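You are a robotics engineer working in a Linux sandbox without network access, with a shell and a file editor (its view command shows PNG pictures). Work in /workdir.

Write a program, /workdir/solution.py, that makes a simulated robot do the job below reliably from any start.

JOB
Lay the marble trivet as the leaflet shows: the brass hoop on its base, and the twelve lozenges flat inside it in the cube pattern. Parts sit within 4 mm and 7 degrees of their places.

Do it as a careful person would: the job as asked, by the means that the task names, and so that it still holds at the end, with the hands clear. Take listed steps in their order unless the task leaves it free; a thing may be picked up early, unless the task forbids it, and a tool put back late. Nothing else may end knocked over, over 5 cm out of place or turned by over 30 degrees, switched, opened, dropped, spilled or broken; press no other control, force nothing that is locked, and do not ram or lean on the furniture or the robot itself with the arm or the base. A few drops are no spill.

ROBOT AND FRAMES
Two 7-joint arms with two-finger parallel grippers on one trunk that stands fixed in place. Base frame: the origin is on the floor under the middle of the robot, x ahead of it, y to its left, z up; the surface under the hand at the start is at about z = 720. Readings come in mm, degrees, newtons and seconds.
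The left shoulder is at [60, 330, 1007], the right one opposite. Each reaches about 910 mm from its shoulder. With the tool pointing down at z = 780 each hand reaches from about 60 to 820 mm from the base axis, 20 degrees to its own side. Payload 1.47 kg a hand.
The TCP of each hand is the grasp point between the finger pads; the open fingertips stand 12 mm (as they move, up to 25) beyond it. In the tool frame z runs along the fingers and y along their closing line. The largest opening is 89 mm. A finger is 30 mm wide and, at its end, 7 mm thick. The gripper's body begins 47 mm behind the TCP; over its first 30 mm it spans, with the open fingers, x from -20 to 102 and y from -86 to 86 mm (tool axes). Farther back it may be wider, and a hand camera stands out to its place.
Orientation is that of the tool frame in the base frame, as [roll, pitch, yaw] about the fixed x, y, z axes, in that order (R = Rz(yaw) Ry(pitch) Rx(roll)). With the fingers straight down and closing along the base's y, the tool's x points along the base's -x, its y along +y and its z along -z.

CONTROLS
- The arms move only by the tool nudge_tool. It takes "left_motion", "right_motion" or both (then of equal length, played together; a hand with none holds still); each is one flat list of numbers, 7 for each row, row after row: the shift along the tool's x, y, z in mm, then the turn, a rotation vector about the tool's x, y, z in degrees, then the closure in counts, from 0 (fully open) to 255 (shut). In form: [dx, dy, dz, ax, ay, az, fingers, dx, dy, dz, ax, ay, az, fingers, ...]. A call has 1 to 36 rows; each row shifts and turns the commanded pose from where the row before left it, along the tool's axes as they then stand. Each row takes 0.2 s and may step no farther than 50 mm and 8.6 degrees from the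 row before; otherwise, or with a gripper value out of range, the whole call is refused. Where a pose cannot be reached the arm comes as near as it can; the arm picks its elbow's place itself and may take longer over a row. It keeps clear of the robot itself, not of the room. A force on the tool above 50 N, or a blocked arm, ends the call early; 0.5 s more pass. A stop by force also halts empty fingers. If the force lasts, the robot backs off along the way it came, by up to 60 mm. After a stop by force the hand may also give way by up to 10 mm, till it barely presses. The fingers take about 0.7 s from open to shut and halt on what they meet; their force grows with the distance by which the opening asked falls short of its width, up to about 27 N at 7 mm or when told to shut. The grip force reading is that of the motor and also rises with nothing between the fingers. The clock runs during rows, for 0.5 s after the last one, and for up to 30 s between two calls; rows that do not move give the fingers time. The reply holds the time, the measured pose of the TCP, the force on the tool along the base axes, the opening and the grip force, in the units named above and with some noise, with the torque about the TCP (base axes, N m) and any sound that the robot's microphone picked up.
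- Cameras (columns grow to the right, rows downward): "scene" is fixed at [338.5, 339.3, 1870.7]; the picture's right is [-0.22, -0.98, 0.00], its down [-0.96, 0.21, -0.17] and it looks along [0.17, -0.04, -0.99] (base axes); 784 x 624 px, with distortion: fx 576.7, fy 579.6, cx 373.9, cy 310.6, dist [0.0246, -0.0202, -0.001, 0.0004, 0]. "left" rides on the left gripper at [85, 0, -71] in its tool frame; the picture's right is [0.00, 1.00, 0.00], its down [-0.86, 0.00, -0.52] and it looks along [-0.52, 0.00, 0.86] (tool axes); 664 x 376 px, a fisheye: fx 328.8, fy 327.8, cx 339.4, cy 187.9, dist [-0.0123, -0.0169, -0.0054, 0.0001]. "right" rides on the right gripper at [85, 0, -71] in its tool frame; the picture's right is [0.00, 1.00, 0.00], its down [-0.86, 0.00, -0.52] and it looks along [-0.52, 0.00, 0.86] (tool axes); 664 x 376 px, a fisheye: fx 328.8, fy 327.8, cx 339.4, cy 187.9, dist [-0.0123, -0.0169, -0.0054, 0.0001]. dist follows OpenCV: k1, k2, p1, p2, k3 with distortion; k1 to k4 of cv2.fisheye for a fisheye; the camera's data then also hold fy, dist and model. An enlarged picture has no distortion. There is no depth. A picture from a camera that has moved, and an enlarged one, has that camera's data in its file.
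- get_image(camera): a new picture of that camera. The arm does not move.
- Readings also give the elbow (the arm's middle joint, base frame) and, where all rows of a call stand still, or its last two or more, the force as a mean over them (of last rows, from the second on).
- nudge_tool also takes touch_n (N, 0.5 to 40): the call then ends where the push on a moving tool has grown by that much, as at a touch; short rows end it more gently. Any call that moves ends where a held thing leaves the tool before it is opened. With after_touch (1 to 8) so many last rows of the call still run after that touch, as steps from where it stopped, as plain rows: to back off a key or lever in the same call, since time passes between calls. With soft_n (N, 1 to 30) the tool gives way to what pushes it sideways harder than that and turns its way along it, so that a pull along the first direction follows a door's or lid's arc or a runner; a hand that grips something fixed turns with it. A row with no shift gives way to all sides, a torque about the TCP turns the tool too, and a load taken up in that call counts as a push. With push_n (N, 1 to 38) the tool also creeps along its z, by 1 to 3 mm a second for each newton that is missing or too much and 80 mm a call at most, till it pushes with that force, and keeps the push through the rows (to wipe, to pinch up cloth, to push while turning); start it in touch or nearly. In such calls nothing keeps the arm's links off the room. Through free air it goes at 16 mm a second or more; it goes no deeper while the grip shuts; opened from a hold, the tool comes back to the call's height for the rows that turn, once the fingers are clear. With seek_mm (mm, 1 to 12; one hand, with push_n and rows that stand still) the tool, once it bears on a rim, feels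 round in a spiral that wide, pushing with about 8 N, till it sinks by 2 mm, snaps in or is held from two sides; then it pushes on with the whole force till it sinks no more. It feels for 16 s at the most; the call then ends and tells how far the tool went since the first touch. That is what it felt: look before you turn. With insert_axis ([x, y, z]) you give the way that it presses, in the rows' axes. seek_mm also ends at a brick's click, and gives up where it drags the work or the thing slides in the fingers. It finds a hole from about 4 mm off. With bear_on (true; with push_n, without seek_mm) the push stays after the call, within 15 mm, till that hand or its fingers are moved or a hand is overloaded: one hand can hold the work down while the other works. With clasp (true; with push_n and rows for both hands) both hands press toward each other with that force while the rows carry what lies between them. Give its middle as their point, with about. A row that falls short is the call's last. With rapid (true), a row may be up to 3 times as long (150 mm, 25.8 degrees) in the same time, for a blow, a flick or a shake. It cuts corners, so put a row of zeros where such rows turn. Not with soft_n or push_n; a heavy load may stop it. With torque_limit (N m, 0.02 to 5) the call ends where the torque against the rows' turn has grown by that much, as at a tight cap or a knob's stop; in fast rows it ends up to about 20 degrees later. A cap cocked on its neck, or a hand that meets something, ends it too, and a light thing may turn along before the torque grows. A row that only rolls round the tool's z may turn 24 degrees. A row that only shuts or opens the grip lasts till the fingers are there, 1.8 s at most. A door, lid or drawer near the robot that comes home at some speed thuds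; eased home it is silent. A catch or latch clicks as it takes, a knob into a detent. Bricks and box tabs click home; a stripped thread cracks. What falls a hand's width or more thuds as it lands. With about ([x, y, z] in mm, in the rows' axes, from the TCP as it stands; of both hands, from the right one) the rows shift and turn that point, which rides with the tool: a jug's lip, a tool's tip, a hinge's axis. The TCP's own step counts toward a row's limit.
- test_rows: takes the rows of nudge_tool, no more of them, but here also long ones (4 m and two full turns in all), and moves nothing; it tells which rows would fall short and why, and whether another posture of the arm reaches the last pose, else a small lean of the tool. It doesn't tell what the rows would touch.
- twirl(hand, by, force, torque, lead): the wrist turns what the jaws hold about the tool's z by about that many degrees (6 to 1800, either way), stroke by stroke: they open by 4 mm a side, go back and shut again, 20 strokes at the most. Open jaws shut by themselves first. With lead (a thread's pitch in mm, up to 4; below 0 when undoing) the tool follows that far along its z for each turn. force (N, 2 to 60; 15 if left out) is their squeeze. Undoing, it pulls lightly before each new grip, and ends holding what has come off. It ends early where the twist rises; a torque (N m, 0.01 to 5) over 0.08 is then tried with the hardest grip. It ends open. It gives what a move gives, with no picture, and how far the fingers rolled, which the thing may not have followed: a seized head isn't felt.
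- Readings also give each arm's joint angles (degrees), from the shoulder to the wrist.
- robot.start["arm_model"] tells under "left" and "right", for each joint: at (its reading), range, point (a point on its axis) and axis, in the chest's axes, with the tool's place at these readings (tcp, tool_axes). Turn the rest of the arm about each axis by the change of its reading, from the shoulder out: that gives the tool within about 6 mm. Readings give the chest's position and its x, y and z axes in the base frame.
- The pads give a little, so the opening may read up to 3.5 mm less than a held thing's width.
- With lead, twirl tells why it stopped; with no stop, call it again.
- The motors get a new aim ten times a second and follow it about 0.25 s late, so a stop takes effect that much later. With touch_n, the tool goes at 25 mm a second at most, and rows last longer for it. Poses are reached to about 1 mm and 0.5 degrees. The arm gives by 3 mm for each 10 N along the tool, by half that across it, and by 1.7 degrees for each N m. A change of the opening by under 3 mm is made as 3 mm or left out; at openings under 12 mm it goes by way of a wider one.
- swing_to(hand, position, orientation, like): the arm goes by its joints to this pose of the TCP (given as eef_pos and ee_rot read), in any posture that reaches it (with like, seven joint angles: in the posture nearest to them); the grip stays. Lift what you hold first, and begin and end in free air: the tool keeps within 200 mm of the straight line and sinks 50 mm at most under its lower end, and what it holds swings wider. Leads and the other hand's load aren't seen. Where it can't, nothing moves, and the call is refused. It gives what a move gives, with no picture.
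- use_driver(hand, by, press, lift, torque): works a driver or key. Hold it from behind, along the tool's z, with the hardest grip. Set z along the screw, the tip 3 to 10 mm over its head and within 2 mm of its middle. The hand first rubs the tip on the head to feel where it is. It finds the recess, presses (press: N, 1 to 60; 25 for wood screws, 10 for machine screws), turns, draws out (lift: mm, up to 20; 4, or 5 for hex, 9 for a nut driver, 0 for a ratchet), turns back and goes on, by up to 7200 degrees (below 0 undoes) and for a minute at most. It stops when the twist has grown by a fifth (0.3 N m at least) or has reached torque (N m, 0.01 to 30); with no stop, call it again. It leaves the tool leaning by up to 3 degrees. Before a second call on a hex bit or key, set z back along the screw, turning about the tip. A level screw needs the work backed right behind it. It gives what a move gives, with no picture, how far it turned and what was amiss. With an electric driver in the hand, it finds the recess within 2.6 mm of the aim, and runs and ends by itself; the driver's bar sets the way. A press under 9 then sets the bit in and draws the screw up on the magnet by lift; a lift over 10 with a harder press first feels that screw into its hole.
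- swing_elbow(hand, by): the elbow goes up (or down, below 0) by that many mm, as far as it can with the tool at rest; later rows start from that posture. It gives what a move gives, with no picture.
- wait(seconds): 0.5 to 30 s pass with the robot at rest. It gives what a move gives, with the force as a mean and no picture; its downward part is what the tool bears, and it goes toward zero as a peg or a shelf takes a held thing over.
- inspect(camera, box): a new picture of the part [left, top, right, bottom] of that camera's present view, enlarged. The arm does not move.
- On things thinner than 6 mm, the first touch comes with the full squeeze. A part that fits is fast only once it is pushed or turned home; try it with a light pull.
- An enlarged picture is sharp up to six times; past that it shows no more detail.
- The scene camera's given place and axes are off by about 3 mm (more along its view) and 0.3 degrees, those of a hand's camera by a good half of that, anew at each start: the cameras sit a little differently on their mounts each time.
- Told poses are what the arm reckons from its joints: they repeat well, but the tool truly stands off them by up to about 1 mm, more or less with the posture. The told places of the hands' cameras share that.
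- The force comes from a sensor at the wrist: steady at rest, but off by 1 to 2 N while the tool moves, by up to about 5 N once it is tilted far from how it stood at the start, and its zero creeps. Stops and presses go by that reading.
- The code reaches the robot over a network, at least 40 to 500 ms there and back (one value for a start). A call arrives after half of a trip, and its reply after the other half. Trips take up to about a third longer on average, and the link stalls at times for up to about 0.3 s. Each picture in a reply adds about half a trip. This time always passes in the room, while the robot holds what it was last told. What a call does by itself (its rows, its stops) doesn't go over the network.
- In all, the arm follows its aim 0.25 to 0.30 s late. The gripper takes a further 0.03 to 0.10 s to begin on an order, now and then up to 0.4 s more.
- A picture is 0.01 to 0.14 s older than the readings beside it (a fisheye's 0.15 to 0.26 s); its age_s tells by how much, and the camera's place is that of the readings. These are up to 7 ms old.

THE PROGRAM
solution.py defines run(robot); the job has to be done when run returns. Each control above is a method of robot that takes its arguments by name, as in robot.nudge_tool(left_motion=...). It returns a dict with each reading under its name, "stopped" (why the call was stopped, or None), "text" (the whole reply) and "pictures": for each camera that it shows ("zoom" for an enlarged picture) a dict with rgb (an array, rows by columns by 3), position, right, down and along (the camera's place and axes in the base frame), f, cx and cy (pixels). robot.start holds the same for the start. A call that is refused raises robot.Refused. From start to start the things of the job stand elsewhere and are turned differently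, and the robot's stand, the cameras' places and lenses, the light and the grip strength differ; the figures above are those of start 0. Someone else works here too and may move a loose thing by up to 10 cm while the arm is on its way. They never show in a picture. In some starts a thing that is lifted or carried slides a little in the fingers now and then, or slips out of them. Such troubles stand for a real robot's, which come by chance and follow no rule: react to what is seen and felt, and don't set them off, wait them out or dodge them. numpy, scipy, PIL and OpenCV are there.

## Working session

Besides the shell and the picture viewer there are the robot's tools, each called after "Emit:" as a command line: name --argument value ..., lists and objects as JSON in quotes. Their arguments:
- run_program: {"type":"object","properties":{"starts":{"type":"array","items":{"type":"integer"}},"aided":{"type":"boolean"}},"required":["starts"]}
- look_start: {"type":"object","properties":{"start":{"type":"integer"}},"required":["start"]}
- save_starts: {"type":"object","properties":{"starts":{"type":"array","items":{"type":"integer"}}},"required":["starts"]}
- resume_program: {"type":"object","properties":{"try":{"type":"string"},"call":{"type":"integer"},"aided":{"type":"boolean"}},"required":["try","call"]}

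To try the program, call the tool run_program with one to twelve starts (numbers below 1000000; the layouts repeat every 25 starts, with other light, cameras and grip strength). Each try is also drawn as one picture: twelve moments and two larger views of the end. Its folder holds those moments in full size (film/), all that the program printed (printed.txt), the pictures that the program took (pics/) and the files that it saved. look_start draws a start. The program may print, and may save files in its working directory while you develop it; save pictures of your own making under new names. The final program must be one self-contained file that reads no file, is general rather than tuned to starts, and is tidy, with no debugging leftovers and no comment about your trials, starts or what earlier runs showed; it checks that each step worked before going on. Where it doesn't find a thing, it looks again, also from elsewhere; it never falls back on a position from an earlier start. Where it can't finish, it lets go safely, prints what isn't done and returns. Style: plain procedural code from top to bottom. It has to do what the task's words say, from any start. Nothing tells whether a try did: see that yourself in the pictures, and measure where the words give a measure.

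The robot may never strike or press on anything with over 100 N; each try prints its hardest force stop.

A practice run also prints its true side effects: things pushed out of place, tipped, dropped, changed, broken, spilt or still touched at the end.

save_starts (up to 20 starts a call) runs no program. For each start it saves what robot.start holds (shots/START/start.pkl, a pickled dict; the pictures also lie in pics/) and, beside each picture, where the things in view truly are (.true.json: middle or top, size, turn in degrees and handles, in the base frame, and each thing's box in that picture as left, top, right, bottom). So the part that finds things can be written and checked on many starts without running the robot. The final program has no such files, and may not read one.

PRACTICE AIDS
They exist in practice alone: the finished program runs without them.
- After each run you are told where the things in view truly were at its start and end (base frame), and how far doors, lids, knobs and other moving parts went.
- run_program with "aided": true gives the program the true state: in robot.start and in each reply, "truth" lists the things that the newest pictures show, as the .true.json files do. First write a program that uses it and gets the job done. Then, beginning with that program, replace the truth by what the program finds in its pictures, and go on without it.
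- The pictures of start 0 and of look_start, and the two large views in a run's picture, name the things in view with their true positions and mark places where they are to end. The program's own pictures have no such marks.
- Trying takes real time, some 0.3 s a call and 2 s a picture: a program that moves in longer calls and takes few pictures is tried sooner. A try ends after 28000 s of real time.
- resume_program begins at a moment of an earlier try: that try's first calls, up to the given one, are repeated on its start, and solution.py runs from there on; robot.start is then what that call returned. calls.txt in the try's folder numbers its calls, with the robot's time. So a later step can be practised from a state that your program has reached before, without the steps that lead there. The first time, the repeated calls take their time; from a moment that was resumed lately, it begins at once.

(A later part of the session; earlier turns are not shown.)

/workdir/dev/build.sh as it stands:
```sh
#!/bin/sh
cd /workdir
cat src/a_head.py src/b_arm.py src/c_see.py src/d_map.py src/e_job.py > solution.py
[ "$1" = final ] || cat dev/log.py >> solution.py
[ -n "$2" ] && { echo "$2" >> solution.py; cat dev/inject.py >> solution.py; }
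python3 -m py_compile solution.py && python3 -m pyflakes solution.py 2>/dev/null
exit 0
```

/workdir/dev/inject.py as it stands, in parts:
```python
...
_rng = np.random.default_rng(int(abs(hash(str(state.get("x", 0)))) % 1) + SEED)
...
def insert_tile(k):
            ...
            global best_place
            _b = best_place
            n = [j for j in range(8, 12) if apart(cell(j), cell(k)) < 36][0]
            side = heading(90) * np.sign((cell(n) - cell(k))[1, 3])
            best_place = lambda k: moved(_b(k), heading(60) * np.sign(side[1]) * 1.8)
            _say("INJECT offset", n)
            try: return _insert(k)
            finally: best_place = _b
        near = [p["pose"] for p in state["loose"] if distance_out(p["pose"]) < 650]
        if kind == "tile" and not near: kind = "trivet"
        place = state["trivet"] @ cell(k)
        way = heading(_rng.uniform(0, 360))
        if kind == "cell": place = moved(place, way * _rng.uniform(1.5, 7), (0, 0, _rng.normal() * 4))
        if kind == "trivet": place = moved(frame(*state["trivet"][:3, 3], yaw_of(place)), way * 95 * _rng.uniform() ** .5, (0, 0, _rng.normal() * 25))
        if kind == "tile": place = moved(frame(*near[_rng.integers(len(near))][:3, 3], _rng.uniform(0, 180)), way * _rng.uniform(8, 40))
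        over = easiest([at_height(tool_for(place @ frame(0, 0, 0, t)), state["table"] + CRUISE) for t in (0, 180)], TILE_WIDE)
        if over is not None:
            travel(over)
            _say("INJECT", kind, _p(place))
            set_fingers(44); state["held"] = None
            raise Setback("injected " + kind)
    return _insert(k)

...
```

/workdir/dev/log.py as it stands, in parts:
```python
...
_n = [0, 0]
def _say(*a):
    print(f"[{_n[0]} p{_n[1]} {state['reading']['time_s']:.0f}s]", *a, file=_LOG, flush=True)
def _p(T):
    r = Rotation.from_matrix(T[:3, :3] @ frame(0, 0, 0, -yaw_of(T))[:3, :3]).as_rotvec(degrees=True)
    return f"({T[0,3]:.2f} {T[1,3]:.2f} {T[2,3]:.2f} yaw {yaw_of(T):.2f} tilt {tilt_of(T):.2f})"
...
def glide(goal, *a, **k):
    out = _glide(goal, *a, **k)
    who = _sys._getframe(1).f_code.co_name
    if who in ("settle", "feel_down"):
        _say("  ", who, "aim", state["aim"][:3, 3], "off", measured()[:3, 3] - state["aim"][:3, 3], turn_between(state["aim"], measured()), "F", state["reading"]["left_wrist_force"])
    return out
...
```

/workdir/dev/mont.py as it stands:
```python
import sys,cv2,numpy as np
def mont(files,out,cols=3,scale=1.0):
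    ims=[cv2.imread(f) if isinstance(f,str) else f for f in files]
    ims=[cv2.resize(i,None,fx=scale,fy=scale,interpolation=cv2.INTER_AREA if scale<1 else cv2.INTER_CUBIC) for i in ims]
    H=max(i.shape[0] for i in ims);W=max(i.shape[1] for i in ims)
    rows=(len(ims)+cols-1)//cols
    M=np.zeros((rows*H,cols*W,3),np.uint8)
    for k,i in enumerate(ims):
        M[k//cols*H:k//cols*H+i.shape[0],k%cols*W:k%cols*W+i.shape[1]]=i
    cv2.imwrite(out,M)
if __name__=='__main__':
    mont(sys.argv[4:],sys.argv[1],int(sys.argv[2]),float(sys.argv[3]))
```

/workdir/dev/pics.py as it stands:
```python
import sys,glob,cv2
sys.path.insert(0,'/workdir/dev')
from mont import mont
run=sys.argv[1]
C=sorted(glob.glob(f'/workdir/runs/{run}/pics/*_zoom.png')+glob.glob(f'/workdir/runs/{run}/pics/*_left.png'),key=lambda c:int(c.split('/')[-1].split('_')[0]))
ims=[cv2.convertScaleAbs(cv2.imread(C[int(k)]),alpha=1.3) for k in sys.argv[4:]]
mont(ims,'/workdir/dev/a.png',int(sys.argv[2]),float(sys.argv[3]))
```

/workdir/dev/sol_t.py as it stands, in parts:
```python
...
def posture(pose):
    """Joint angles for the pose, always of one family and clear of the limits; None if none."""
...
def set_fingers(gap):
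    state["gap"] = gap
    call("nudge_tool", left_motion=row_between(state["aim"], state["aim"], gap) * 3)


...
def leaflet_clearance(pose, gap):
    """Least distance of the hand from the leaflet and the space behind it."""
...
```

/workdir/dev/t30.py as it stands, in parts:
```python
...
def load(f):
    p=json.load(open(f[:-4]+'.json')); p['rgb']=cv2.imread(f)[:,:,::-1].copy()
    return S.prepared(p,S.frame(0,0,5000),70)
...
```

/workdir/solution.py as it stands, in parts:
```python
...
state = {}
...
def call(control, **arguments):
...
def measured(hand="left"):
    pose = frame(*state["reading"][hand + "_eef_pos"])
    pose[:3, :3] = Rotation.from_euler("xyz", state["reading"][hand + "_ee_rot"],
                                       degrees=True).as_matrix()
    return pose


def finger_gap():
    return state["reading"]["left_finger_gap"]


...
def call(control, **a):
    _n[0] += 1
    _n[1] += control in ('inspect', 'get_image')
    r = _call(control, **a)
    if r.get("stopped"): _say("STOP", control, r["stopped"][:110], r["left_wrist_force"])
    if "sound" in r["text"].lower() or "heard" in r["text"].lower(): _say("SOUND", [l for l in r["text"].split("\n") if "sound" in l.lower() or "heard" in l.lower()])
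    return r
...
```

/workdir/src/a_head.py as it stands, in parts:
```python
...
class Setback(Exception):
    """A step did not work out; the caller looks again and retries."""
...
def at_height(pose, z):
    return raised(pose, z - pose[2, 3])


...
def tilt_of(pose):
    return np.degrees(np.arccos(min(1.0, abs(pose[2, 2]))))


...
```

Emit:
save_starts --starts '[223]'

```text
shots/223: start.pkl, pics/000_scene.true.json, pics/000_right.true.json, pics/000_left.true.json
```

```bash
cd /workdir && grep -m1 "<< calibrate" runs/029_start223/log.txt; grep "<< survey" runs/029_start223/log.txt | cut -c1-260| head -2; grep -m1 measure_trivet runs/029_start223/log.txt; sed -n 160,186p runs/028_start223/calls.txt | tr '\n' ';'
```

```text
[36 p6 57s] << calibrate (array([ 0.95,  1.21, -2.44]), np.float64(719.2070386282619))
[22 p4 33s] << survey ('(794.00 262.00 720.00 yaw 0.00 tilt 0.00)', '(602.00 332.00 720.00 yaw 32.00 tilt 0.00)', '(526.00 602.00 720.00 yaw 40.00 tilt 0.00)', 'w424,452 g562,-66 w380,30 w418,178 g460,280 w780,644 b602,168 g520,164 b742,322 g508,60 b670,492 b6
[211 p27 283s] << survey ('(798.00 264.00 719.21 yaw 0.00 tilt 0.00)', '(604.09 330.71 719.20 yaw 30.53 tilt 0.01)', '(608.00 330.00 719.21 yaw 28.00 tilt 0.00)', 'w380,30 g460,280 g562,-66 b602,166 g518,162 g510,62 b744,322 b690,-28 b672,492 w652,436', [])
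[87 p15 125s] fit measure_trivet TRIV (604.83 330.96 726.20 yaw -90.27 tilt 0.01) d [-0.04  0.34  0.  ] [-0.    0.01 -0.54] share 0.76
160 213.1 s swing_to;161 214.5 s swing_to;162 215.9 s swing_to;163 216.8 s nudge_tool;164 220.4 s nudge_tool;165 221.7 s nudge_tool;166 223.2 s nudge_tool;167 224.7 s nudge_tool;168 226.6 s nudge_tool;169 228.3 s swing_to;170 230.1 s swing_to;171 231.2 s wait;172 231.4 s inspect;173 232.5 s nudge_tool;174 234.2 s nudge_tool;175 236.3 s nudge_tool;176 237.8 s nudge_tool;177 238.8 s swing_to;178 240.3 s swing_to;179 241.8 s wait;180 242.6 s nudge_tool;181 244.3 s nudge_tool;182 247.0 s nudge_tool;183 248.5 s swing_to;184 249.9 s swing_to;185 251.4 s swing_to;186 253.0 s swing_to;
```

```bash
cd /workdir && cat > dev/mkresume.py <<'P'
import pickle,base64,zlib,sys,numpy as np
s=pickle.load(open(f'/workdir/shots/{sys.argv[1]}/start.pkl','rb'))
s['pictures']={'left':dict(s['pictures']['left'],rgb=np.zeros_like(s['pictures']['left']['rgb']))}
b=base64.b64encode(zlib.compress(pickle.dumps(s))).decode()
open('/workdir/solution.py','a').write(f'''
import base64 as _b64, zlib as _zl
_S = _pk.loads(_zl.decompress(_b64.b64decode("{b}")))
class _Proxy:
    def __init__(self, r): self.r = r; self.start = _S
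    def __getattr__(self, n): return getattr(self.r, n)
_run2 = run
def run(robot):
    _run2(_Proxy(robot))
_dj0 = do_the_job
def do_the_job():
    if not state["ready"]:
        call("wait", seconds=0.5)
        state.update(ready=True, calibrated=True, aim=measured(), gap=finger_gap())
        {sys.argv[2]}
    return _dj0()
''')
P
dev/build.sh dev 'SEED=1;PLAN={};STOP_AT=4' && python3 dev/mkresume.py 223 'state.update({"camera error": np.array([0.95,1.21,-2.44]), "table": 719.21, "base share": 0.6, "base": frame(604.8,331,719.21,30), "trivet": frame(604.8,331,726.21,-90), "leaflet": frame(798,264,719.21), "laid": {0: cell(0), 1: cell(1)}, "surveys": 1})' && python3 -m py_compile solution.py
```

```text
(no output)
```

Emit:
resume_program --try "028_start223" --call 179 --aided true

```text
start 223: the program ran to its end; ended at 498 s after 190 calls; force stops 0; side effects: none; picture: runs/031_start223/film.png
truly, at the start (base frame, mm): brass hoop middle [528.0, 601.0, 726.0], turned 161.0 degrees; marble lozenge middle [460.0, 280.0, 725.0], turned -102.0 degrees; marble lozenge middle [419.0, 176.0, 725.0], turned 176.0 degrees; marble lozenge middle [692.0, -30.0, 725.0], turned -39.0 degrees; marble lozenge middle [511.0, 61.0, 725.0], turned 124.0 degrees; marble lozenge middle [424.0, 451.0, 725.0], turned 99.0 degrees; marble lozenge middle [673.0, 492.0, 725.0], turned -79.0 degrees; marble lozenge middle [381.0, 29.0, 725.0], turned -89.0 degrees; marble lozenge middle [747.0, 321.0, 725.0], turned -66.0 degrees; marble lozenge middle [521.0, 161.0, 725.0], turned -74.0 degrees; marble lozenge middle [785.0, 642.0, 725.0], turned -143.0 degrees; marble lozenge middle [604.0, 165.0, 725.0], turned -1.0 degrees; marble lozenge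 middle [564.0, -69.0, 725.0], turned 92.0 degrees; trivet base middle [605.0, 330.0, 726.0], turned -90.0 degrees
truly, at the end (base frame, mm): brass hoop middle [605.0, 330.0, 733.0], turned 150.0 degrees; marble lozenge middle [460.0, 280.0, 725.0], turned -102.0 degrees; marble lozenge middle [606.0, 271.0, 737.0], turned 180.0 degrees; marble lozenge middle [692.0, -30.0, 725.0], turned -39.0 degrees; marble lozenge middle [511.0, 61.0, 725.0], turned 124.0 degrees; marble lozenge middle [606.0, 390.0, 737.0], turned -1.0 degrees; marble lozenge middle [673.0, 492.0, 725.0], turned -79.0 degrees; marble lozenge middle [572.0, 330.0, 737.0], turned 0.0 degrees; marble lozenge middle [747.0, 321.0, 725.0], turned -66.0 degrees; marble lozenge middle [521.0, 161.0, 725.0], turned -74.0 degrees; marble lozenge middle [641.0, 330.0, 737.0], turned 179.0 degrees; marble lozenge middle [604.0, 165.0, 725.0], turned -1.0 degrees; marble lozenge middle [564.0, -69.0, 725.0], turned 92.0 degrees; trivet base middle [605.0, 330.0, 726.0], turned -90.0 degrees; leaflet middle [891.0, 264.0, 853.0], turned -90.0 degrees
Setback: stopped (left hand): the held thing left the tool; the commanded pose is now the measured one
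Not done: all cells are filled, but their colours don't look like the leaflet's.
```

```bash
cd /workdir && dev/story.sh 031_start223; grep -v "measure_laid\|settle" runs/031_start223/log.txt | sed -n 1,32p | cut -c1-230; python3 dev/pics.py 031_start223 3 0.55 6 9 11 2>&1 | tail -1; ls runs/031_start223/pics | grep png | head -14 | tr '\n' ' '
```

```text
S9 p6?0.24 p6?0.33 slide lay_flat=True S10 I2 
p12 SETBACK  : SLIP; the comm S10 I2 I3
[1 p0 243s] >> take_stock
[3 p0 245s] >> survey
[23 p4 269s] << survey ('(798.00 264.00 719.21 yaw 0.00 tilt 0.00)', '(604.80 331.00 719.21 yaw 30.00 tilt 0.00)', '(608.00 330.00 719.21 yaw 32.00 tilt 0.00)', 'w380,30 g460,280 g562,-66 b602,166 g518,162 g510,60 b744,322 b690,-2
[28 p5 277s] fit measure_trivet TRIV (604.98 330.38 726.23 yaw -89.62 tilt 0.01) d [ 0.18 -0.62  0.02] [-0.01  0.    0.38] share 0.66
[28 p5 277s] >> find_strays (634.00 510.00 719.21 yaw 0.00 tilt 0.00) 50
[33 p6 284s] fit find_strays TILE (673.25 491.95 719.21 yaw 101.49 tilt 0.00) d [ 1.25 -0.05 -0.  ] [ 0.   -0.    1.49] share 0.76
[33 p6 284s] unknown (628.00 512.00 735.21 yaw 40.00 tilt 0.00) 0.24
[33 p6 284s] unknown (633.00 520.00 753.17 yaw 52.00 tilt 0.00) 0.33
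[33 p6 284s] << find_strays [False, '(633.00 520.00 753.17 yaw 52.00 tilt 0.00)']
[33 p6 284s] >> lay_flat (633.00 520.00 753.17 yaw 52.00 tilt 0.00)
[33 p6 284s] >> touch_top (633.00 520.00 743.17 yaw 52.00 tilt 0.00) 14
[36 p6 294s] STOP nudge_tool stopped in row 14 (left hand): the force on the tool changed by as much as was asked; the commanded pose now l [0.1, -0.1, 0.5]
[36 p6 294s]    feel_down aim [633.  520.  777.2] off [0.  0.3 0. ] [-0.16  0.12  0.2 ] F [0.1, -0.1, 0.5]
[37 p6 295s] STOP nudge_tool stopped in row 3 (left hand): the force on the tool changed by as much as was asked; the commanded pose now li [-0.1, 0.1, 0.4]
[37 p6 295s]    feel_down aim [633.  520.  777.2] off [-0.1  0.3  0. ] [-0.08  0.06  0.2 ] F [-0.1, 0.1, 0.4]
[37 p6 295s] << touch_top -0.41
[37 p6 295s] >> slide (633.00 520.00 743.17 yaw 52.00 tilt 0.00) (605.42 541.55 743.17 yaw 52.00 tilt 0.00)
[40 p6 300s] << lay_flat True
[40 p6 300s] >> survey
[61 p10 326s] << survey ('(798.00 260.00 719.21 yaw 0.00 tilt 0.00)', '(604.80 331.00 719.21 yaw 30.00 tilt 0.00)', '(606.00 328.00 719.21 yaw 28.00 tilt 0.00)', 'w618,522 g564,-68 g460,280 b604,166 g522,162 b748,322 g510,60 w382,
[66 p11 336s] fit measure_trivet TRIV (604.73 330.21 726.22 yaw -89.66 tilt 0.00) d [-0.25 -0.17  0.01] [ 0.   -0.   -0.04] share 0.73
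[66 p11 336s] >> lay_tile
[71 p12 344s] fit take_tile TILE (617.03 520.99 719.25 yaw 71.80 tilt 0.00) d [-0.97 -1.01  0.04] [-0.   0.   1.8] share 0.68
[71 p12 344s] >> take (617.04 521.00 749.24 yaw 41.80 tilt 0.00) 47.96 (31.46, 36.96)
[77 p12 352s] << take (33.6, 20.3, [0.03, -0.05, -0.01])
[77 p12 352s] >> insert_tile 2
[78 p12 354s] STOP swing_to stopped (left hand): the held thing left the tool; the commanded pose is now the measured one [0.5, -0.3, -0.2]
[78 p12 354s] SETBACK in insert_tile stopped (left hand): the held thing left the tool; the commanded pose is now the measured one
[78 p12 354s] SETBACK in lay_tile stopped (left hand): the held thing left the tool; the commanded pose is now the measured one
[78 p12 354s] >> take_stock
[80 p12 356s] >> survey
[100 p16 381s] << survey ('(798.00 262.00 719.21 yaw 0.00 tilt 0.00)', '(604.80 331.00 719.21 yaw 30.00 tilt 0.00)', '(606.00 328.00 719.21 yaw 28.00 tilt 0.00)', 'g460,280 w380,30 g564,-66 b604,166 g510,60 g520,164 b746,322 b690,
225_left.png 229_left.png 233_left.png 237_left.png 243_zoom.png 248_zoom.png 266_left.png 270_left.png 275_left.png 279_left.png 284_zoom.png 290_zoom.png 308_left.png 312_left.png 
```

```bash
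cd /workdir && python3 - <<'P'
s=open('dev/inject.py').read()
s=s.replace('''        near = [p["pose"] for p''','''        tumble = kind.endswith("!"); kind = kind.rstrip("!")
        near = [p["pose"] for p''')
s=s.replace('''            _say("INJECT", kind, _p(place))
            set_fingers(44); state["held"] = None
''','''            if tumble:
                up = at_height(over, state["table"] + 100)
                for t in range(30):
                    R = np.eye(4); R[:3, :3] = Rotation.from_euler("x", _rng.choice([-1, 1]) * _rng.uniform(45, 75 - t), degrees=True).as_matrix()
                    lean = up @ R
                    if leaflet_clearance(lean, 50) > 25 and posture(lean) is not None and lean[0, 2] > -0.2: break
                else: lean = up
                glide(up); glide(lean)
                set_fingers(60); state["held"] = None
                glide(up)
                tr = call("get_image", camera="scene").get("truth") or []
                _n[1] -= 1
                odd = [(t.get("middle"), t.get("turn")) for t in tr if "lozenge" in str(t.get("name")) and t.get("middle") and abs(t["middle"][2] - 725) > 1.2 and (abs(t["middle"][2] - 737) > 1.2 or np.hypot(*(np.array(t["middle"][:2]) - state["trivet"][:2, 3])) > 70)]
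                _say("INJECT tumble", kind, round(tilt_of(lean)), odd)
                raise Setback("injected " + kind)
            _say("INJECT", kind, _p(place))
            set_fingers(44); state["held"] = None
''')
open('dev/inject.py','w').write(s)
P
python3 -c "
import json;d=json.load(open('/workdir/shots/223/pics/000_scene.true.json'));print(str(d)[:400])"
dev/build.sh dev 'SEED=5;PLAN={k:["trivet!","trivet!","tile!"] for k in (0,1,2,3,4,5,6,7,8,9,10)}'
```

```text
{'time_s': 0.0, 'things': [{'name': 'brass hoop', 'centre': [528.0, 601.0, 726.0], 'size': [168.0, 145.0, 13.0], 'yaw': 161.0, 'tilt': 0, 'foot_top_z': [720.0, 733.0], 'box': [143, 283, 245, 372]}, {'name': 'marble lozenge', 'centre': [460.0, 280.0, 725.0], 'size': [68.0, 39.0, 10.0], 'yaw': -102.0, 'tilt': 0, 'foot_top_z': [720.0, 730.0], 'box': [363, 375, 403, 399]}, {'name': 'marble lozenge', '
```

```bash
cd /workdir && python3 - <<'P'
s=open('dev/inject.py').read()
i=s.index('                odd = '); j=s.index('\n',i)
s=s[:i]+'''                tr = tr["things"] if isinstance(tr, dict) else tr
                odd = [(t["centre"], t["tilt"]) for t in tr if "lozenge" in t["name"] and (t["tilt"] or t["centre"][2] > 738)]'''+s[j:]
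open('dev/inject.py','w').write(s)
P
dev/build.sh dev 'SEED=5;PLAN={k:["trivet!","trivet!","tile!"] for k in (0,1,2,3,4,5,6,7,8,9,10)}'
```

```text
(no output)
```

Emit:
run_program --starts '[216,217,218]' --aided true

```text
start 216: the program ran to its end; ended at 2228 s after 1636 calls; force stops 0; side effects: none; picture: runs/032_start216/film.png
truly, at the start (base frame, mm): brass hoop middle [644.0, 670.0, 726.0], turned 155.0 degrees; marble lozenge middle [695.0, 78.0, 725.0], turned -165.0 degrees; marble lozenge middle [581.0, -75.0, 725.0], turned 46.0 degrees; marble lozenge middle [770.0, -47.0, 725.0], turned -144.0 degrees; marble lozenge middle [559.0, 120.0, 725.0], turned -90.0 degrees; marble lozenge middle [378.0, 115.0, 725.0], turned 116.0 degrees; marble lozenge middle [528.0, 501.0, 725.0], turned 91.0 degrees; marble lozenge middle [456.0, -89.0, 725.0], turned -69.0 degrees; marble lozenge middle [736.0, 404.0, 725.0], turned 132.0 degrees; marble lozenge middle [433.0, 309.0, 725.0], turned 156.0 degrees; marble lozenge middle [706.0, 499.0, 725.0], turned 124.0 degrees; marble lozenge middle [712.0, 205.0, 725.0], turned 177.0 degrees; marble lozenge middle [482.0, 85.0, 725.0], turned -49.0 degrees; trivet base middle [605.0, 330.0, 726.0], turned -90.0 degrees
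truly, at the end (base frame, mm): brass hoop middle [606.0, 330.0, 733.0], turned 150.0 degrees; marble lozenge middle [623.0, 299.0, 737.0], turned -60.0 degrees; marble lozenge middle [607.0, 270.0, 737.0], turned 0.0 degrees; marble lozenge middle [554.0, 360.0, 737.0], turned -120.0 degrees; marble lozenge middle [554.0, 300.0, 737.0], turned -60.0 degrees; marble lozenge middle [640.0, 330.0, 737.0], turned -179.0 degrees; marble lozenge middle [657.0, 301.0, 737.0], turned 62.0 degrees; marble lozenge middle [572.0, 329.0, 737.0], turned -2.0 degrees; marble lozenge middle [624.0, 360.0, 737.0], turned 61.0 degrees; marble lozenge middle [658.0, 359.0, 737.0], turned 121.0 degrees; marble lozenge middle [605.0, 390.0, 737.0], turned 0.0 degrees; marble lozenge middle [589.0, 300.0, 737.0], turned -120.0 degrees; marble lozenge middle [589.0, 359.0, 737.0], turned 119.0 degrees; trivet base middle [605.0, 330.0, 726.0], turned -90.0 degrees; leaflet middle [895.0, 291.0, 853.0], turned -91.0 degrees
Setback: injected trivet
Setback: injected trivet
Setback: injected trivet
Setback: injected trivet
Setback: injected trivet
Setback: injected tile
Setback: the fingers met something on the way down
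Setback: injected trivet
Setback: injected tile
Setback: injected trivet
Setback: a fallen lozenge was not caught
Setback: injected trivet
The trivet is laid.

start 217: the program ran to its end; ended at 2595 s after 1870 calls; force stops 0; side effects: none; picture: runs/032_start217/film.png
truly, at the start (base frame, mm): brass hoop middle [531.0, 560.0, 726.0], turned 17.0 degrees; marble lozenge middle [643.0, 186.0, 725.0], turned 100.0 degrees; marble lozenge middle [448.0, 72.0, 725.0], turned 77.0 degrees; marble lozenge middle [682.0, -36.0, 725.0], turned 81.0 degrees; marble lozenge middle [384.0, 289.0, 725.0], turned 169.0 degrees; marble lozenge middle [739.0, 165.0, 725.0], turned 176.0 degrees; marble lozenge middle [735.0, 455.0, 725.0], turned -160.0 degrees; marble lozenge middle [345.0, -9.0, 725.0], turned -144.0 degrees; marble lozenge middle [750.0, 308.0, 725.0], turned -81.0 degrees; marble lozenge middle [600.0, -31.0, 725.0], turned 17.0 degrees; marble lozenge middle [695.0, 549.0, 725.0], turned 99.0 degrees; marble lozenge middle [477.0, 269.0, 725.0], turned -167.0 degrees; marble lozenge middle [528.0, 175.0, 725.0], turned -12.0 degrees; trivet base middle [605.0, 330.0, 726.0], turned -90.0 degrees
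truly, at the end (base frame, mm): brass hoop middle [606.0, 330.0, 733.0], turned -30.0 degrees; marble lozenge middle [658.0, 360.0, 737.0], turned 120.0 degrees; marble lozenge middle [607.0, 270.0, 737.0], turned 0.0 degrees; marble lozenge middle [554.0, 361.0, 737.0], turned -122.0 degrees; marble lozenge middle [623.0, 300.0, 737.0], turned 119.0 degrees; marble lozenge middle [641.0, 330.0, 737.0], turned 179.0 degrees; marble lozenge middle [658.0, 299.0, 737.0], turned -120.0 degrees; marble lozenge middle [572.0, 330.0, 737.0], turned 0.0 degrees; marble lozenge middle [624.0, 360.0, 737.0], turned -121.0 degrees; marble lozenge middle [589.0, 361.0, 737.0], turned -60.0 degrees; marble lozenge middle [607.0, 390.0, 737.0], turned -1.0 degrees; marble lozenge middle [589.0, 301.0, 737.0], turned 59.0 degrees; marble lozenge middle [553.0, 301.0, 737.0], turned -59.0 degrees; trivet base middle [606.0, 330.0, 726.0], turned -90.0 degrees; leaflet middle [891.0, 279.0, 853.0], turned -90.0 degrees
Setback: injected tile
Setback: the trivet is not as it was left
Setback: injected trivet
Setback: injected tile
Setback: injected tile
Setback: injected trivet
Setback: injected trivet
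Setback: a fallen lozenge was not caught
Setback: injected trivet
Setback: injected trivet
Setback: injected trivet
Setback: injected trivet
Setback: a lozenge does not lie where it was seen
Setback: a fallen lozenge was not caught
The trivet is laid.

start 218: the program ran to its end; ended at 2216 s after 1492 calls; force stops 0; side effects: none; picture: runs/032_start218/film.png
truly, at the start (base frame, mm): brass hoop middle [440.0, 603.0, 726.0], turned 40.0 degrees; marble lozenge middle [588.0, -83.0, 725.0], turned 151.0 degrees; marble lozenge middle [425.0, 277.0, 725.0], turned -121.0 degrees; marble lozenge middle [722.0, 142.0, 725.0], turned -155.0 degrees; marble lozenge middle [596.0, 12.0, 725.0], turned 35.0 degrees; marble lozenge middle [500.0, 150.0, 725.0], turned 94.0 degrees; marble lozenge middle [656.0, 536.0, 725.0], turned 178.0 degrees; marble lozenge middle [360.0, 186.0, 725.0], turned 1.0 degrees; marble lozenge middle [740.0, 432.0, 725.0], turned -85.0 degrees; marble lozenge middle [707.0, -28.0, 725.0], turned -50.0 degrees; marble lozenge middle [776.0, 591.0, 725.0], turned -129.0 degrees; marble lozenge middle [626.0, 129.0, 725.0], turned 128.0 degrees; marble lozenge middle [419.0, 116.0, 725.0], turned -165.0 degrees; trivet base middle [605.0, 330.0, 726.0], turned -90.0 degrees
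truly, at the end (base frame, mm): brass hoop middle [606.0, 330.0, 733.0], turned 30.0 degrees; marble lozenge middle [589.0, 360.0, 737.0], turned -58.0 degrees; marble lozenge middle [641.0, 329.0, 737.0], turned -180.0 degrees; marble lozenge middle [555.0, 360.0, 737.0], turned -119.0 degrees; marble lozenge middle [554.0, 299.0, 737.0], turned 120.0 degrees; marble lozenge middle [606.0, 391.0, 737.0], turned 0.0 degrees; marble lozenge middle [658.0, 300.0, 737.0], turned -120.0 degrees; marble lozenge middle [605.0, 269.0, 737.0], turned 0.0 degrees; marble lozenge middle [624.0, 361.0, 737.0], turned 61.0 degrees; marble lozenge middle [623.0, 299.0, 737.0], turned 120.0 degrees; marble lozenge middle [572.0, 329.0, 737.0], turned -180.0 degrees; marble lozenge middle [588.0, 300.0, 737.0], turned -120.0 degrees; marble lozenge middle [658.0, 359.0, 737.0], turned 120.0 degrees; trivet base middle [605.0, 330.0, 726.0], turned -90.0 degrees; leaflet middle [889.0, 310.0, 853.0], turned -90.0 degrees
Setback: injected tile
Setback: injected trivet
Setback: injected tile
Setback: injected trivet
Setback: injected tile
Setback: injected trivet
Setback: injected tile
Setback: injected trivet
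Setback: a fallen lozenge was not caught
Setback: a fallen lozenge was not caught
Setback: injected tile
Setback: injected tile
Setback: injected trivet
The trivet is laid.
```

```bash
cd /workdir && for r in 032_start216 032_start217 032_start218; do echo "== $r"; dev/story.sh $r | cut -c1-420; done
```

```text
== 032_start216
S12 
p14 INJECT tumble trivet 73 [] S12 I0 
p24 INJECT tumble trivet 71 [] S10 p30?0.69 p30?0.28 fetch (634 305 747 4) h=-0.7 sort_in True shift_laid2 slide S10 I1 
p42 INJECT tumble trivet 59 [] S8 p48?0.65 p48?0.24 fetch (581 358 747 148) h=-0.3 sort_in True shift_laid3 slide shift_laid3 slide shift_laid3 slide shift_laid3 slide S8 shift_laid3 slide shift_laid3 slide shift_laid3 slide shift_laid3 slide 
p63 INJECT tumble trivet 48 [([571, 280, 746], 5)] S7 p69?0.56 p69?0.39 fetch (569 279 747 4) h=9.6 lift_off set_down S8 shift_laid3 slide shift_laid3 slide shift_laid3 slide shift_laid3 slide I4 LT4 shift_laid3 slide shift_laid3 slide shift_laid2 slide 
p86 INJECT tumble trivet 50 [([494, 267, 725], 180)] S7 shift_laid3 slide I5 
p97 INJECT tumble tile 61 [([554, 300, 737], 180)] S5 p103?0.22 p103?0.21 h=-inf lay_flat=False fetch (623 299 731 -59) h=-inf fetch (588 359 731 -59) h=-inf S5 p109?0.23 p109?0.21 h=-inf lay_flat=False fetch (623 299 731 -59) h=-inf fetch (588 359 731 -59) h=-inf S5 
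p115 SETBACK the fingers met something on the way down S4 p121?0.6 p121?0.32 fetch (520 503 735 168) h=9.8 slide S5 p127?0.45 p127?0.31 fetch (527 502 735 92) h=0.0 slide S6 I6 
p137 INJECT tumble trivet 73 [([554, 300, 737], 180), ([686, 420, 737], 90)] S4 p143?0.26 p143?0.38 slide lay_flat=True S5 slide I7 
p153 INJECT tumble tile 51 [([554, 300, 737], 180)] S4 slide I8 
p163 INJECT tumble trivet 57 [([554, 300, 737], 180), ([692, 293, 735], 44)] S2 p169?0.34 p169?0.26 fetch (689 295 747 60) h=18.3 slide S2 p175?0.39 p175?0.22 fetch (684 292 747 64) h=9.3 lift_off 
p175 SETBACK a fallen lozenge was not caught S2 p181?0.44 p181?0.27 fetch (689 298 747 68) h=6.0 slide S3 slide I9 
p191 INJECT tumble trivet 66 [([554, 300, 737], 180)] S2 I10 LT4 set_down I11
== 032_start217
S12 set_down 
p15 INJECT tumble tile 51 [([486, 307, 731], 11)] S11 p21?0.51 p21?0.27 fetch (486 307 736 100) h=7.8 slide S12 I0 
p29 SETBACK the trivet is not as it was left set_down S12 I0 
p39 INJECT tumble trivet 56 [] S10 p45?0.7 p45?0.43 fetch (631 355 748 156) h=-0.5 sort_in True shift_laid2 slide shift_laid2 slide shift_laid2 slide shift_laid2 slide S10 shift_laid2 slide shift_laid2 slide shift_laid2 slide shift_laid2 slide I1 LT4 
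p64 INJECT tumble tile 50 [([579, -99, 725], 180)] S9 I3 
p74 INJECT tumble tile 52 [([454, 291, 731], 12), ([571, 329, 737], 180)] S6 p80?0.57 p80?0.29 fetch (453 291 736 116) h=9.3 slide S8 I4 shift_laid2 slide 
p91 INJECT tumble trivet 57 [([571, 329, 737], 180), ([718, 362, 725], 180)] S7 slide I5 
p101 INJECT tumble trivet 49 [([626, 305, 743], 163), ([570, 330, 737], 180), ([554, 299, 737], 180)] S5 p107?0.5 p107?0.3 fetch (624 305 748 104) h=10.0 lift_off 
p107 SETBACK a fallen lozenge was not caught S5 p113?0.31 p113?0.34 fetch (619 297 748 112) h=6.9 slide S5 p119?0.25 p119?0.3 h=-inf lay_flat=False fetch (621 299 732 -60) h=-0.6 sort_in True shift_laid6 slide shift_laid1 slide S5 
p128 INJECT tumble trivet 68 [([622, 300, 737], 180), ([570, 331, 737], 180), ([692, 255, 725], 180), ([553, 301, 737], 180)] S5 I7 shift_laid0 slide 
p139 INJECT tumble trivet 72 [([622, 300, 737], 180), ([570, 330, 737], 180), ([589, 361, 737], 180), ([553, 349, 744], 24), ([553, 301, 737], 180)] S3 p145?0.29 p145?0.3 h=-inf lay_flat=False fetch (621 359 732 59) h=-inf fetch (586 299 732 59) h=-inf fetch (656 299 732 59) h=-inf fetch (552 359 732 59) h=7.5 lift_off set_down S4 I8 LT7 
p155 INJECT tumble trivet 72 [([622, 300, 737], 180), ([570, 330, 737], 180), ([589, 361, 737], 180), ([553, 301, 737], 180)] S2 p161?0.59 p161?0.35 fetch (675 269 748 32) h=-0.6 slide S3 I9 shift_laid1 slide 
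p172 INJECT tumble trivet 48 [([623, 300, 737], 180), ([566, 298, 747], 0), ([570, 331, 737], 180), ([589, 361, 737], 180), ([553, 301, 737], 180)] S1 p178?0.25 p178?0.3 h=-inf lay_flat=False fetch (656 299 732 59) h=-inf fetch (552 359 732 59) h=-inf S1 p184?0.26 p184?0.32 h=-inf lay_flat=False fetch (656 299 732 59) h=-inf fetch (553 359 732 59) h=-inf S1 shift_laid9 h=9.5 
p189 SETBACK a lozenge does not lie where it was seen S1 p195?0.24 p195?0.3 h=-inf lay_flat=False fetch (587 299 732 59) h=9.5 lift_off 
p195 SETBACK a fallen lozenge was not caught S1 p201?0.33 p201?0.47 fetch (571 296 748 116) h=9.4 slide S1 p207?0.28 p207?0.32 h=-inf lay_flat=False fetch (587 299 732 60) h=9.7 lift_off set_down S2 p213?0.23 p213?0.22 h=-inf lay_flat=False fetch (587 299 732 60) h=-0.3 sort_in True shift_laid9 slide S2 I10 shift_laid6 slide set_down I11 shift_laid3 slide
== 032_start218
S12 
p14 INJECT tumble tile 0 [([317, 260, 725], 180)] S12 I0 
p24 INJECT tumble trivet 54 [([317, 260, 725], 180), ([650, 476, 725], 180)] S11 I1 
p34 INJECT tumble tile 50 [([607, 270, 737], 180)] S10 I2 set_down 
p45 INJECT tumble trivet 49 [([607, 270, 737], 180)] S9 I3 
p55 INJECT tumble tile 69 [([607, 270, 737], 180)] S8 I4 
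p65 INJECT tumble trivet 54 [([653, 445, 725], 180), ([607, 270, 737], 180)] S7 I5 set_down 
p76 INJECT tumble tile 73 [([554, 299, 737], 180), ([607, 270, 737], 180), ([624, 97, 731], 20)] S5 p82?0.48 p82?0.3 fetch (623 129 736 128) h=-0.5 slide S5 p88?0.49 p88?0.33 fetch (585 140 736 128) h=-0.5 slide S6 I6 
p98 INJECT tumble trivet 66 [([610, 363, 743], 25), ([554, 299, 737], 180), ([607, 270, 737], 180)] S4 p104?0.49 p104?0.26 fetch (607 363 748 156) h=9.5 lift_off 
p104 SETBACK a fallen lozenge was not caught S4 p110?0.44 p110?0.38 fetch (608 358 748 164) h=7.1 slide S4 p116?0.46 p116?0.25 fetch (597 355 748 136) h=5.8 lift_off 
p116 SETBACK a fallen lozenge was not caught S4 p122?0.52 p122?0.27 fetch (589 357 748 136) h=5.1 slide S4 p128?0.42 p128?0.4 fetch (592 358 748 132) h=-0.5 sort_in True shift_laid7 slide shift_laid7 slide shift_laid7 slide shift_laid7 slide S4 shift_laid7 slide shift_laid7 slide shift_laid2 slide shift_laid7 slide 
p143 INJECT tumble tile 49 [([554, 299, 737], 180), ([605, 269, 737], 180), ([552, 484, 725], 180)] S4 shift_laid7 slide shift_laid6 slide I8 
p155 INJECT tumble tile 45 [([554, 299, 737], 180), ([605, 269, 737], 180), ([624, 361, 737], 180)] S3 slide I9 
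p165 INJECT tumble trivet 68 [([554, 299, 737], 180), ([605, 269, 737], 180), ([624, 361, 737], 180)] S1 p171?0.54 p171?0.26 fetch (702 347 748 76) h=-0.5 slide S2 I10 LT5 I11 LT4 shift_laid3 slide
```

```bash
cd /workdir && python3 - <<'P'
import sys,glob,cv2
sys.path.insert(0,'dev')
from mont import mont
ims=[]
for r,ks in [('032_start217',[-1]),('032_start218',[-1]),('032_start217',[63+0,178])]:
    C=sorted(glob.glob(f'runs/{r}/pics/*_zoom.png')+glob.glob(f'runs/{r}/pics/*_left.png'),key=lambda c:int(c.split('/')[-1].split('_')[0]))
    ims+=[cv2.resize(cv2.convertScaleAbs(cv2.imread(C[k]),alpha=1.2),(664,664)) for k in ks]
mont(ims,'dev/a.png',2,1.0)
P
grep -E "p178 |p184 |p195 " runs/032_start217/log.txt | grep unknown; grep -E "<< measure_laid" runs/032_start216/log.txt | grep -E "p(4[89]|5[0-9]|6[0-2]|7[0-9]|8[0-5]) " | sed -E 's/.*(p[0-9]+) .*(2: [^)]*\)).*(3: [^)]*\)).*/\1 \2 \3/' | cut -c1-100
```

```text
[1425 p178 1964s] unknown (565.88 308.45 748.38 yaw 116.00 tilt 0.00) 0.25
[1425 p178 1964s] unknown (566.88 325.45 766.34 yaw 148.00 tilt 0.00) 0.3
[1469 p184 2035s] unknown (566.01 309.67 748.38 yaw 116.00 tilt 0.00) 0.26
[1469 p184 2035s] unknown (572.01 326.67 766.34 yaw 144.00 tilt 0.00) 0.32
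[1543 p195 2145s] unknown (565.91 308.46 748.38 yaw 116.00 tilt 0.00) 0.24
[1543 p195 2145s] unknown (566.91 325.46 766.34 yaw 148.00 tilt 0.00) 0.3
p50 2: ([0.57, 0.05, 3.47]) 3: ([-0.14,  0.43, -5.82])
p51 2: ([0.57, 0.09, 3.44]) 3: ([ 0.2 ,  0.59, -5.61])
p52 2: ([ 0.54, -0.01,  3.45]) 3: ([ 0.16,  1.38, -5.19])
p53 2: ([0.51, 0.03, 3.38]) 3: ([ 0.89,  1.2 , -4.57])
p58 2: ([0.54, 0.12, 3.35]) 3: ([ 0.9 ,  1.2 , -4.57])
p59 2: ([0.54, 0.13, 3.39]) 3: ([ 0.37,  1.07, -4.  ])
p60 2: ([0.54, 0.11, 3.32]) 3: ([ 0.51,  0.69, -3.97])
p61 2: ([0.54, 0.11, 3.35]) 3: ([ 0.42,  0.44, -4.04])
p62 2: ([0.51, 0.1 , 3.3 ]) 3: ([ 0.54,  0.29, -3.96])
p74 2: ([0.53, 0.1 , 3.31]) 3: ([ 0.56,  0.25, -3.98])
p75 2: ([0.49, 0.08, 3.3 ]) 3: ([ 0.68,  0.38, -3.73])
p76 2: ([0.49, 0.08, 3.37]) 3: ([ 0.75,  0.38, -3.4 ])
p77 2: ([0.51, 0.1 , 3.31]) 3: ([ 0.98, -0.17, -3.34])
p78 2: ([0.49, 0.09, 3.4 ]) 3: ([ 0.86,  0.52, -2.88])
p82 2: ([0.49, 0.09, 3.4 ]) 3: ([ 0.86,  0.52, -2.88])
p82 2: ([ 0.55, -0.11,  2.73]) 3: ([ 0.86,  0.52, -2.88])
p83 2: ([ 0.81, -0.16,  2.56]) 3: ([ 0.84, -0.07, -2.83])
p84 2: ([ 0.83, -0.13,  2.47]) 3: ([ 0.62, -0.15, -2.59])
[701 p85 953s] << measure_laid {0: ([-0.5 , -0.28,  0.4 ]), 1: ([ 0.44,  0.82, -0.14]), 4: ([0.76, 0
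```

View /workdir/dev/a.png

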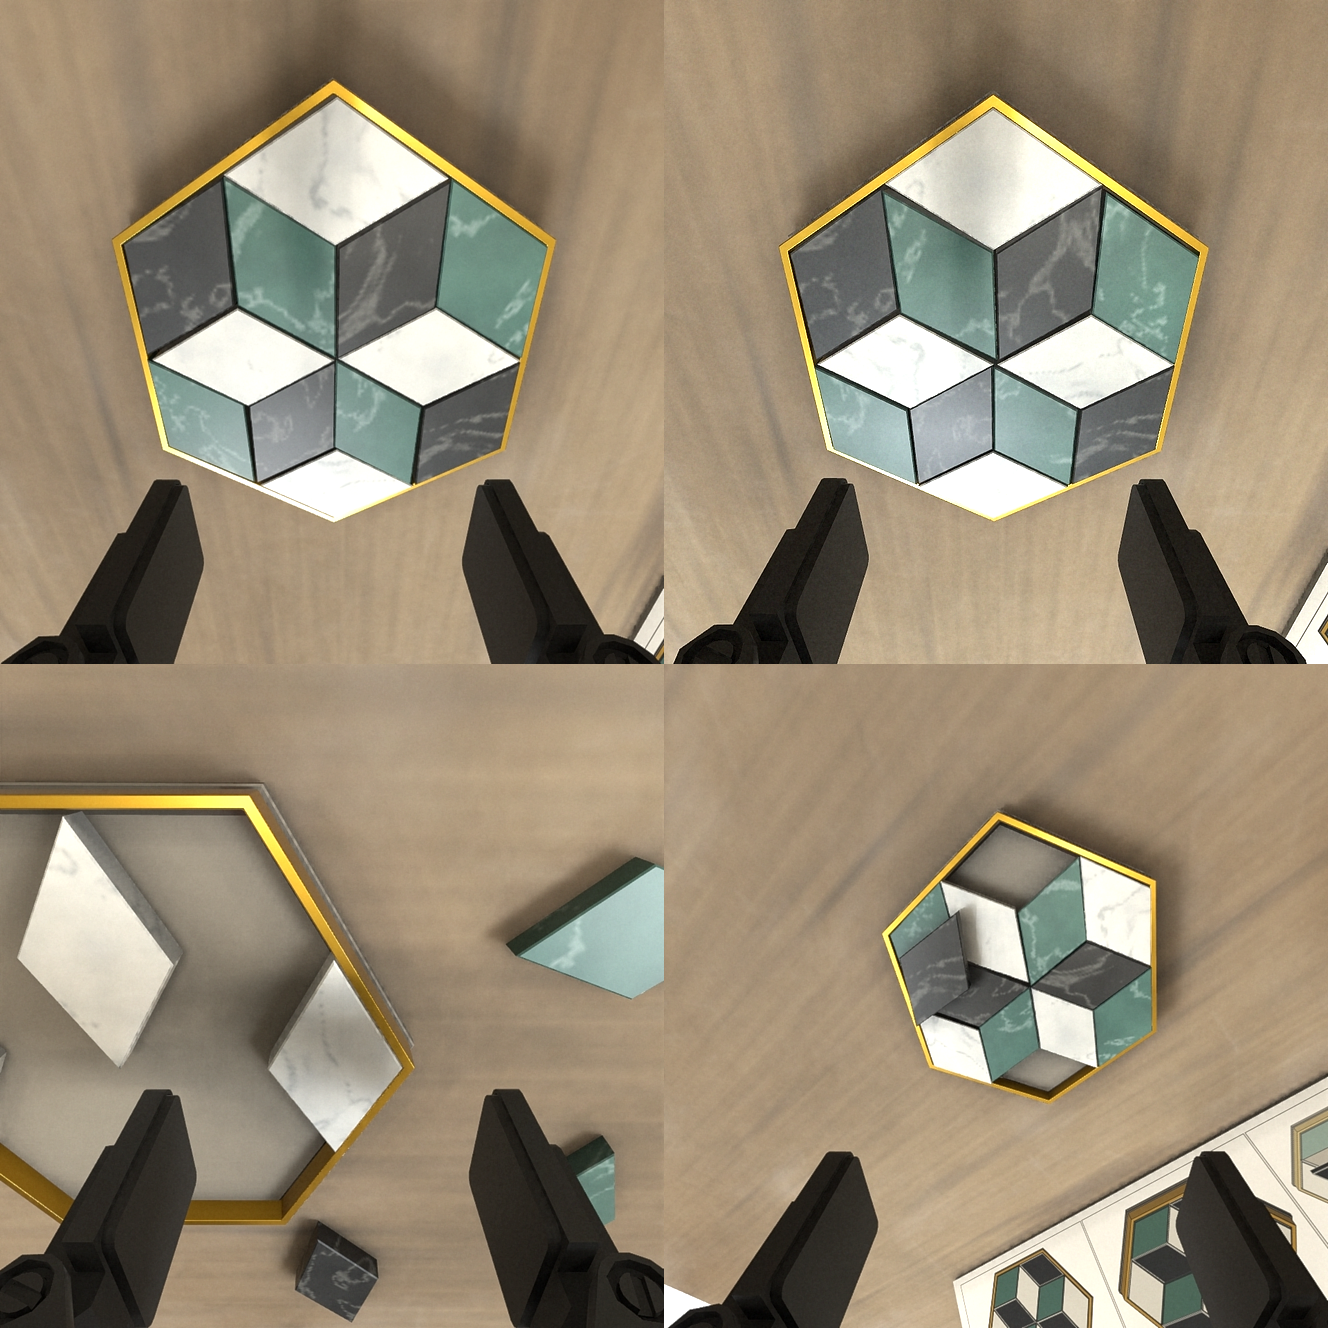

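```bash
cd /workdir && grep -E " p2[789] " runs/032_start217/log.txt | grep -E "fit|SETB" | cut -c1-170 | head -14; grep -h "fit measure_trivet" runs/03[12]_*/log.txt runs/029_*/log.txt runs/026_*/log.txt | awk '{print $NF}' | sort -n | head -20 | tr '\n' ' '; python3 dev/pics.py 032_start217 2 0.8 28 29
```

```text
[178 p27 249s] fit take_tile TILE (475.17 334.60 720.44 yaw 104.99 tilt 0.00) d [-0.83 -1.4   0.06] [-0.    0.    4.99] share 0.77
[186 p28 260s] fit measure_held TILE (604.33 389.27 754.64 yaw 0.62 tilt 0.19) d [ 0.02  0.03 -0.3 ] [-0.03  0.28  0.22] share 0.70
[186 p28 260s] fit measure_held TILE (603.99 389.53 754.18 yaw 0.75 tilt 0.63) d [-0.4   0.08 -0.76] [-0.03  0.73  0.34] share 0.71
[186 p28 260s] fit measure_trivet TRIV (604.87 329.93 727.38 yaw -89.59 tilt 0.00) d [ 0.06  0.33 -0.  ] [ 0.   -0.    0.03] share 0.74
[189 p29 262s] fit measure_held TILE (604.15 390.60 746.26 yaw 0.77 tilt 0.54) d [-0.13  0.08 -0.07] [-0.03  0.36  0.15] share 0.74
[189 p29 262s] fit measure_held TILE (604.04 390.68 746.13 yaw 0.84 tilt 0.70) d [-0.26  0.09 -0.2 ] [-0.04  0.52  0.22] share 0.74
[189 p29 262s] fit measure_trivet TRIV (604.87 329.93 727.38 yaw -89.59 tilt 0.00) d [0. 0. 0.] [0. 0. 0.] share 0.00
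[189 p29 262s] SETBACK in insert_tile the trivet is not as it was left
[189 p29 262s] SETBACK in lay_tile the trivet is not as it was left
0.00 0.41 0.41 0.42 0.42 0.42 0.42 0.42 0.42 0.42 0.43 0.43 0.44 0.44 0.44 0.44 0.44 0.44 0.44 0.45 
```

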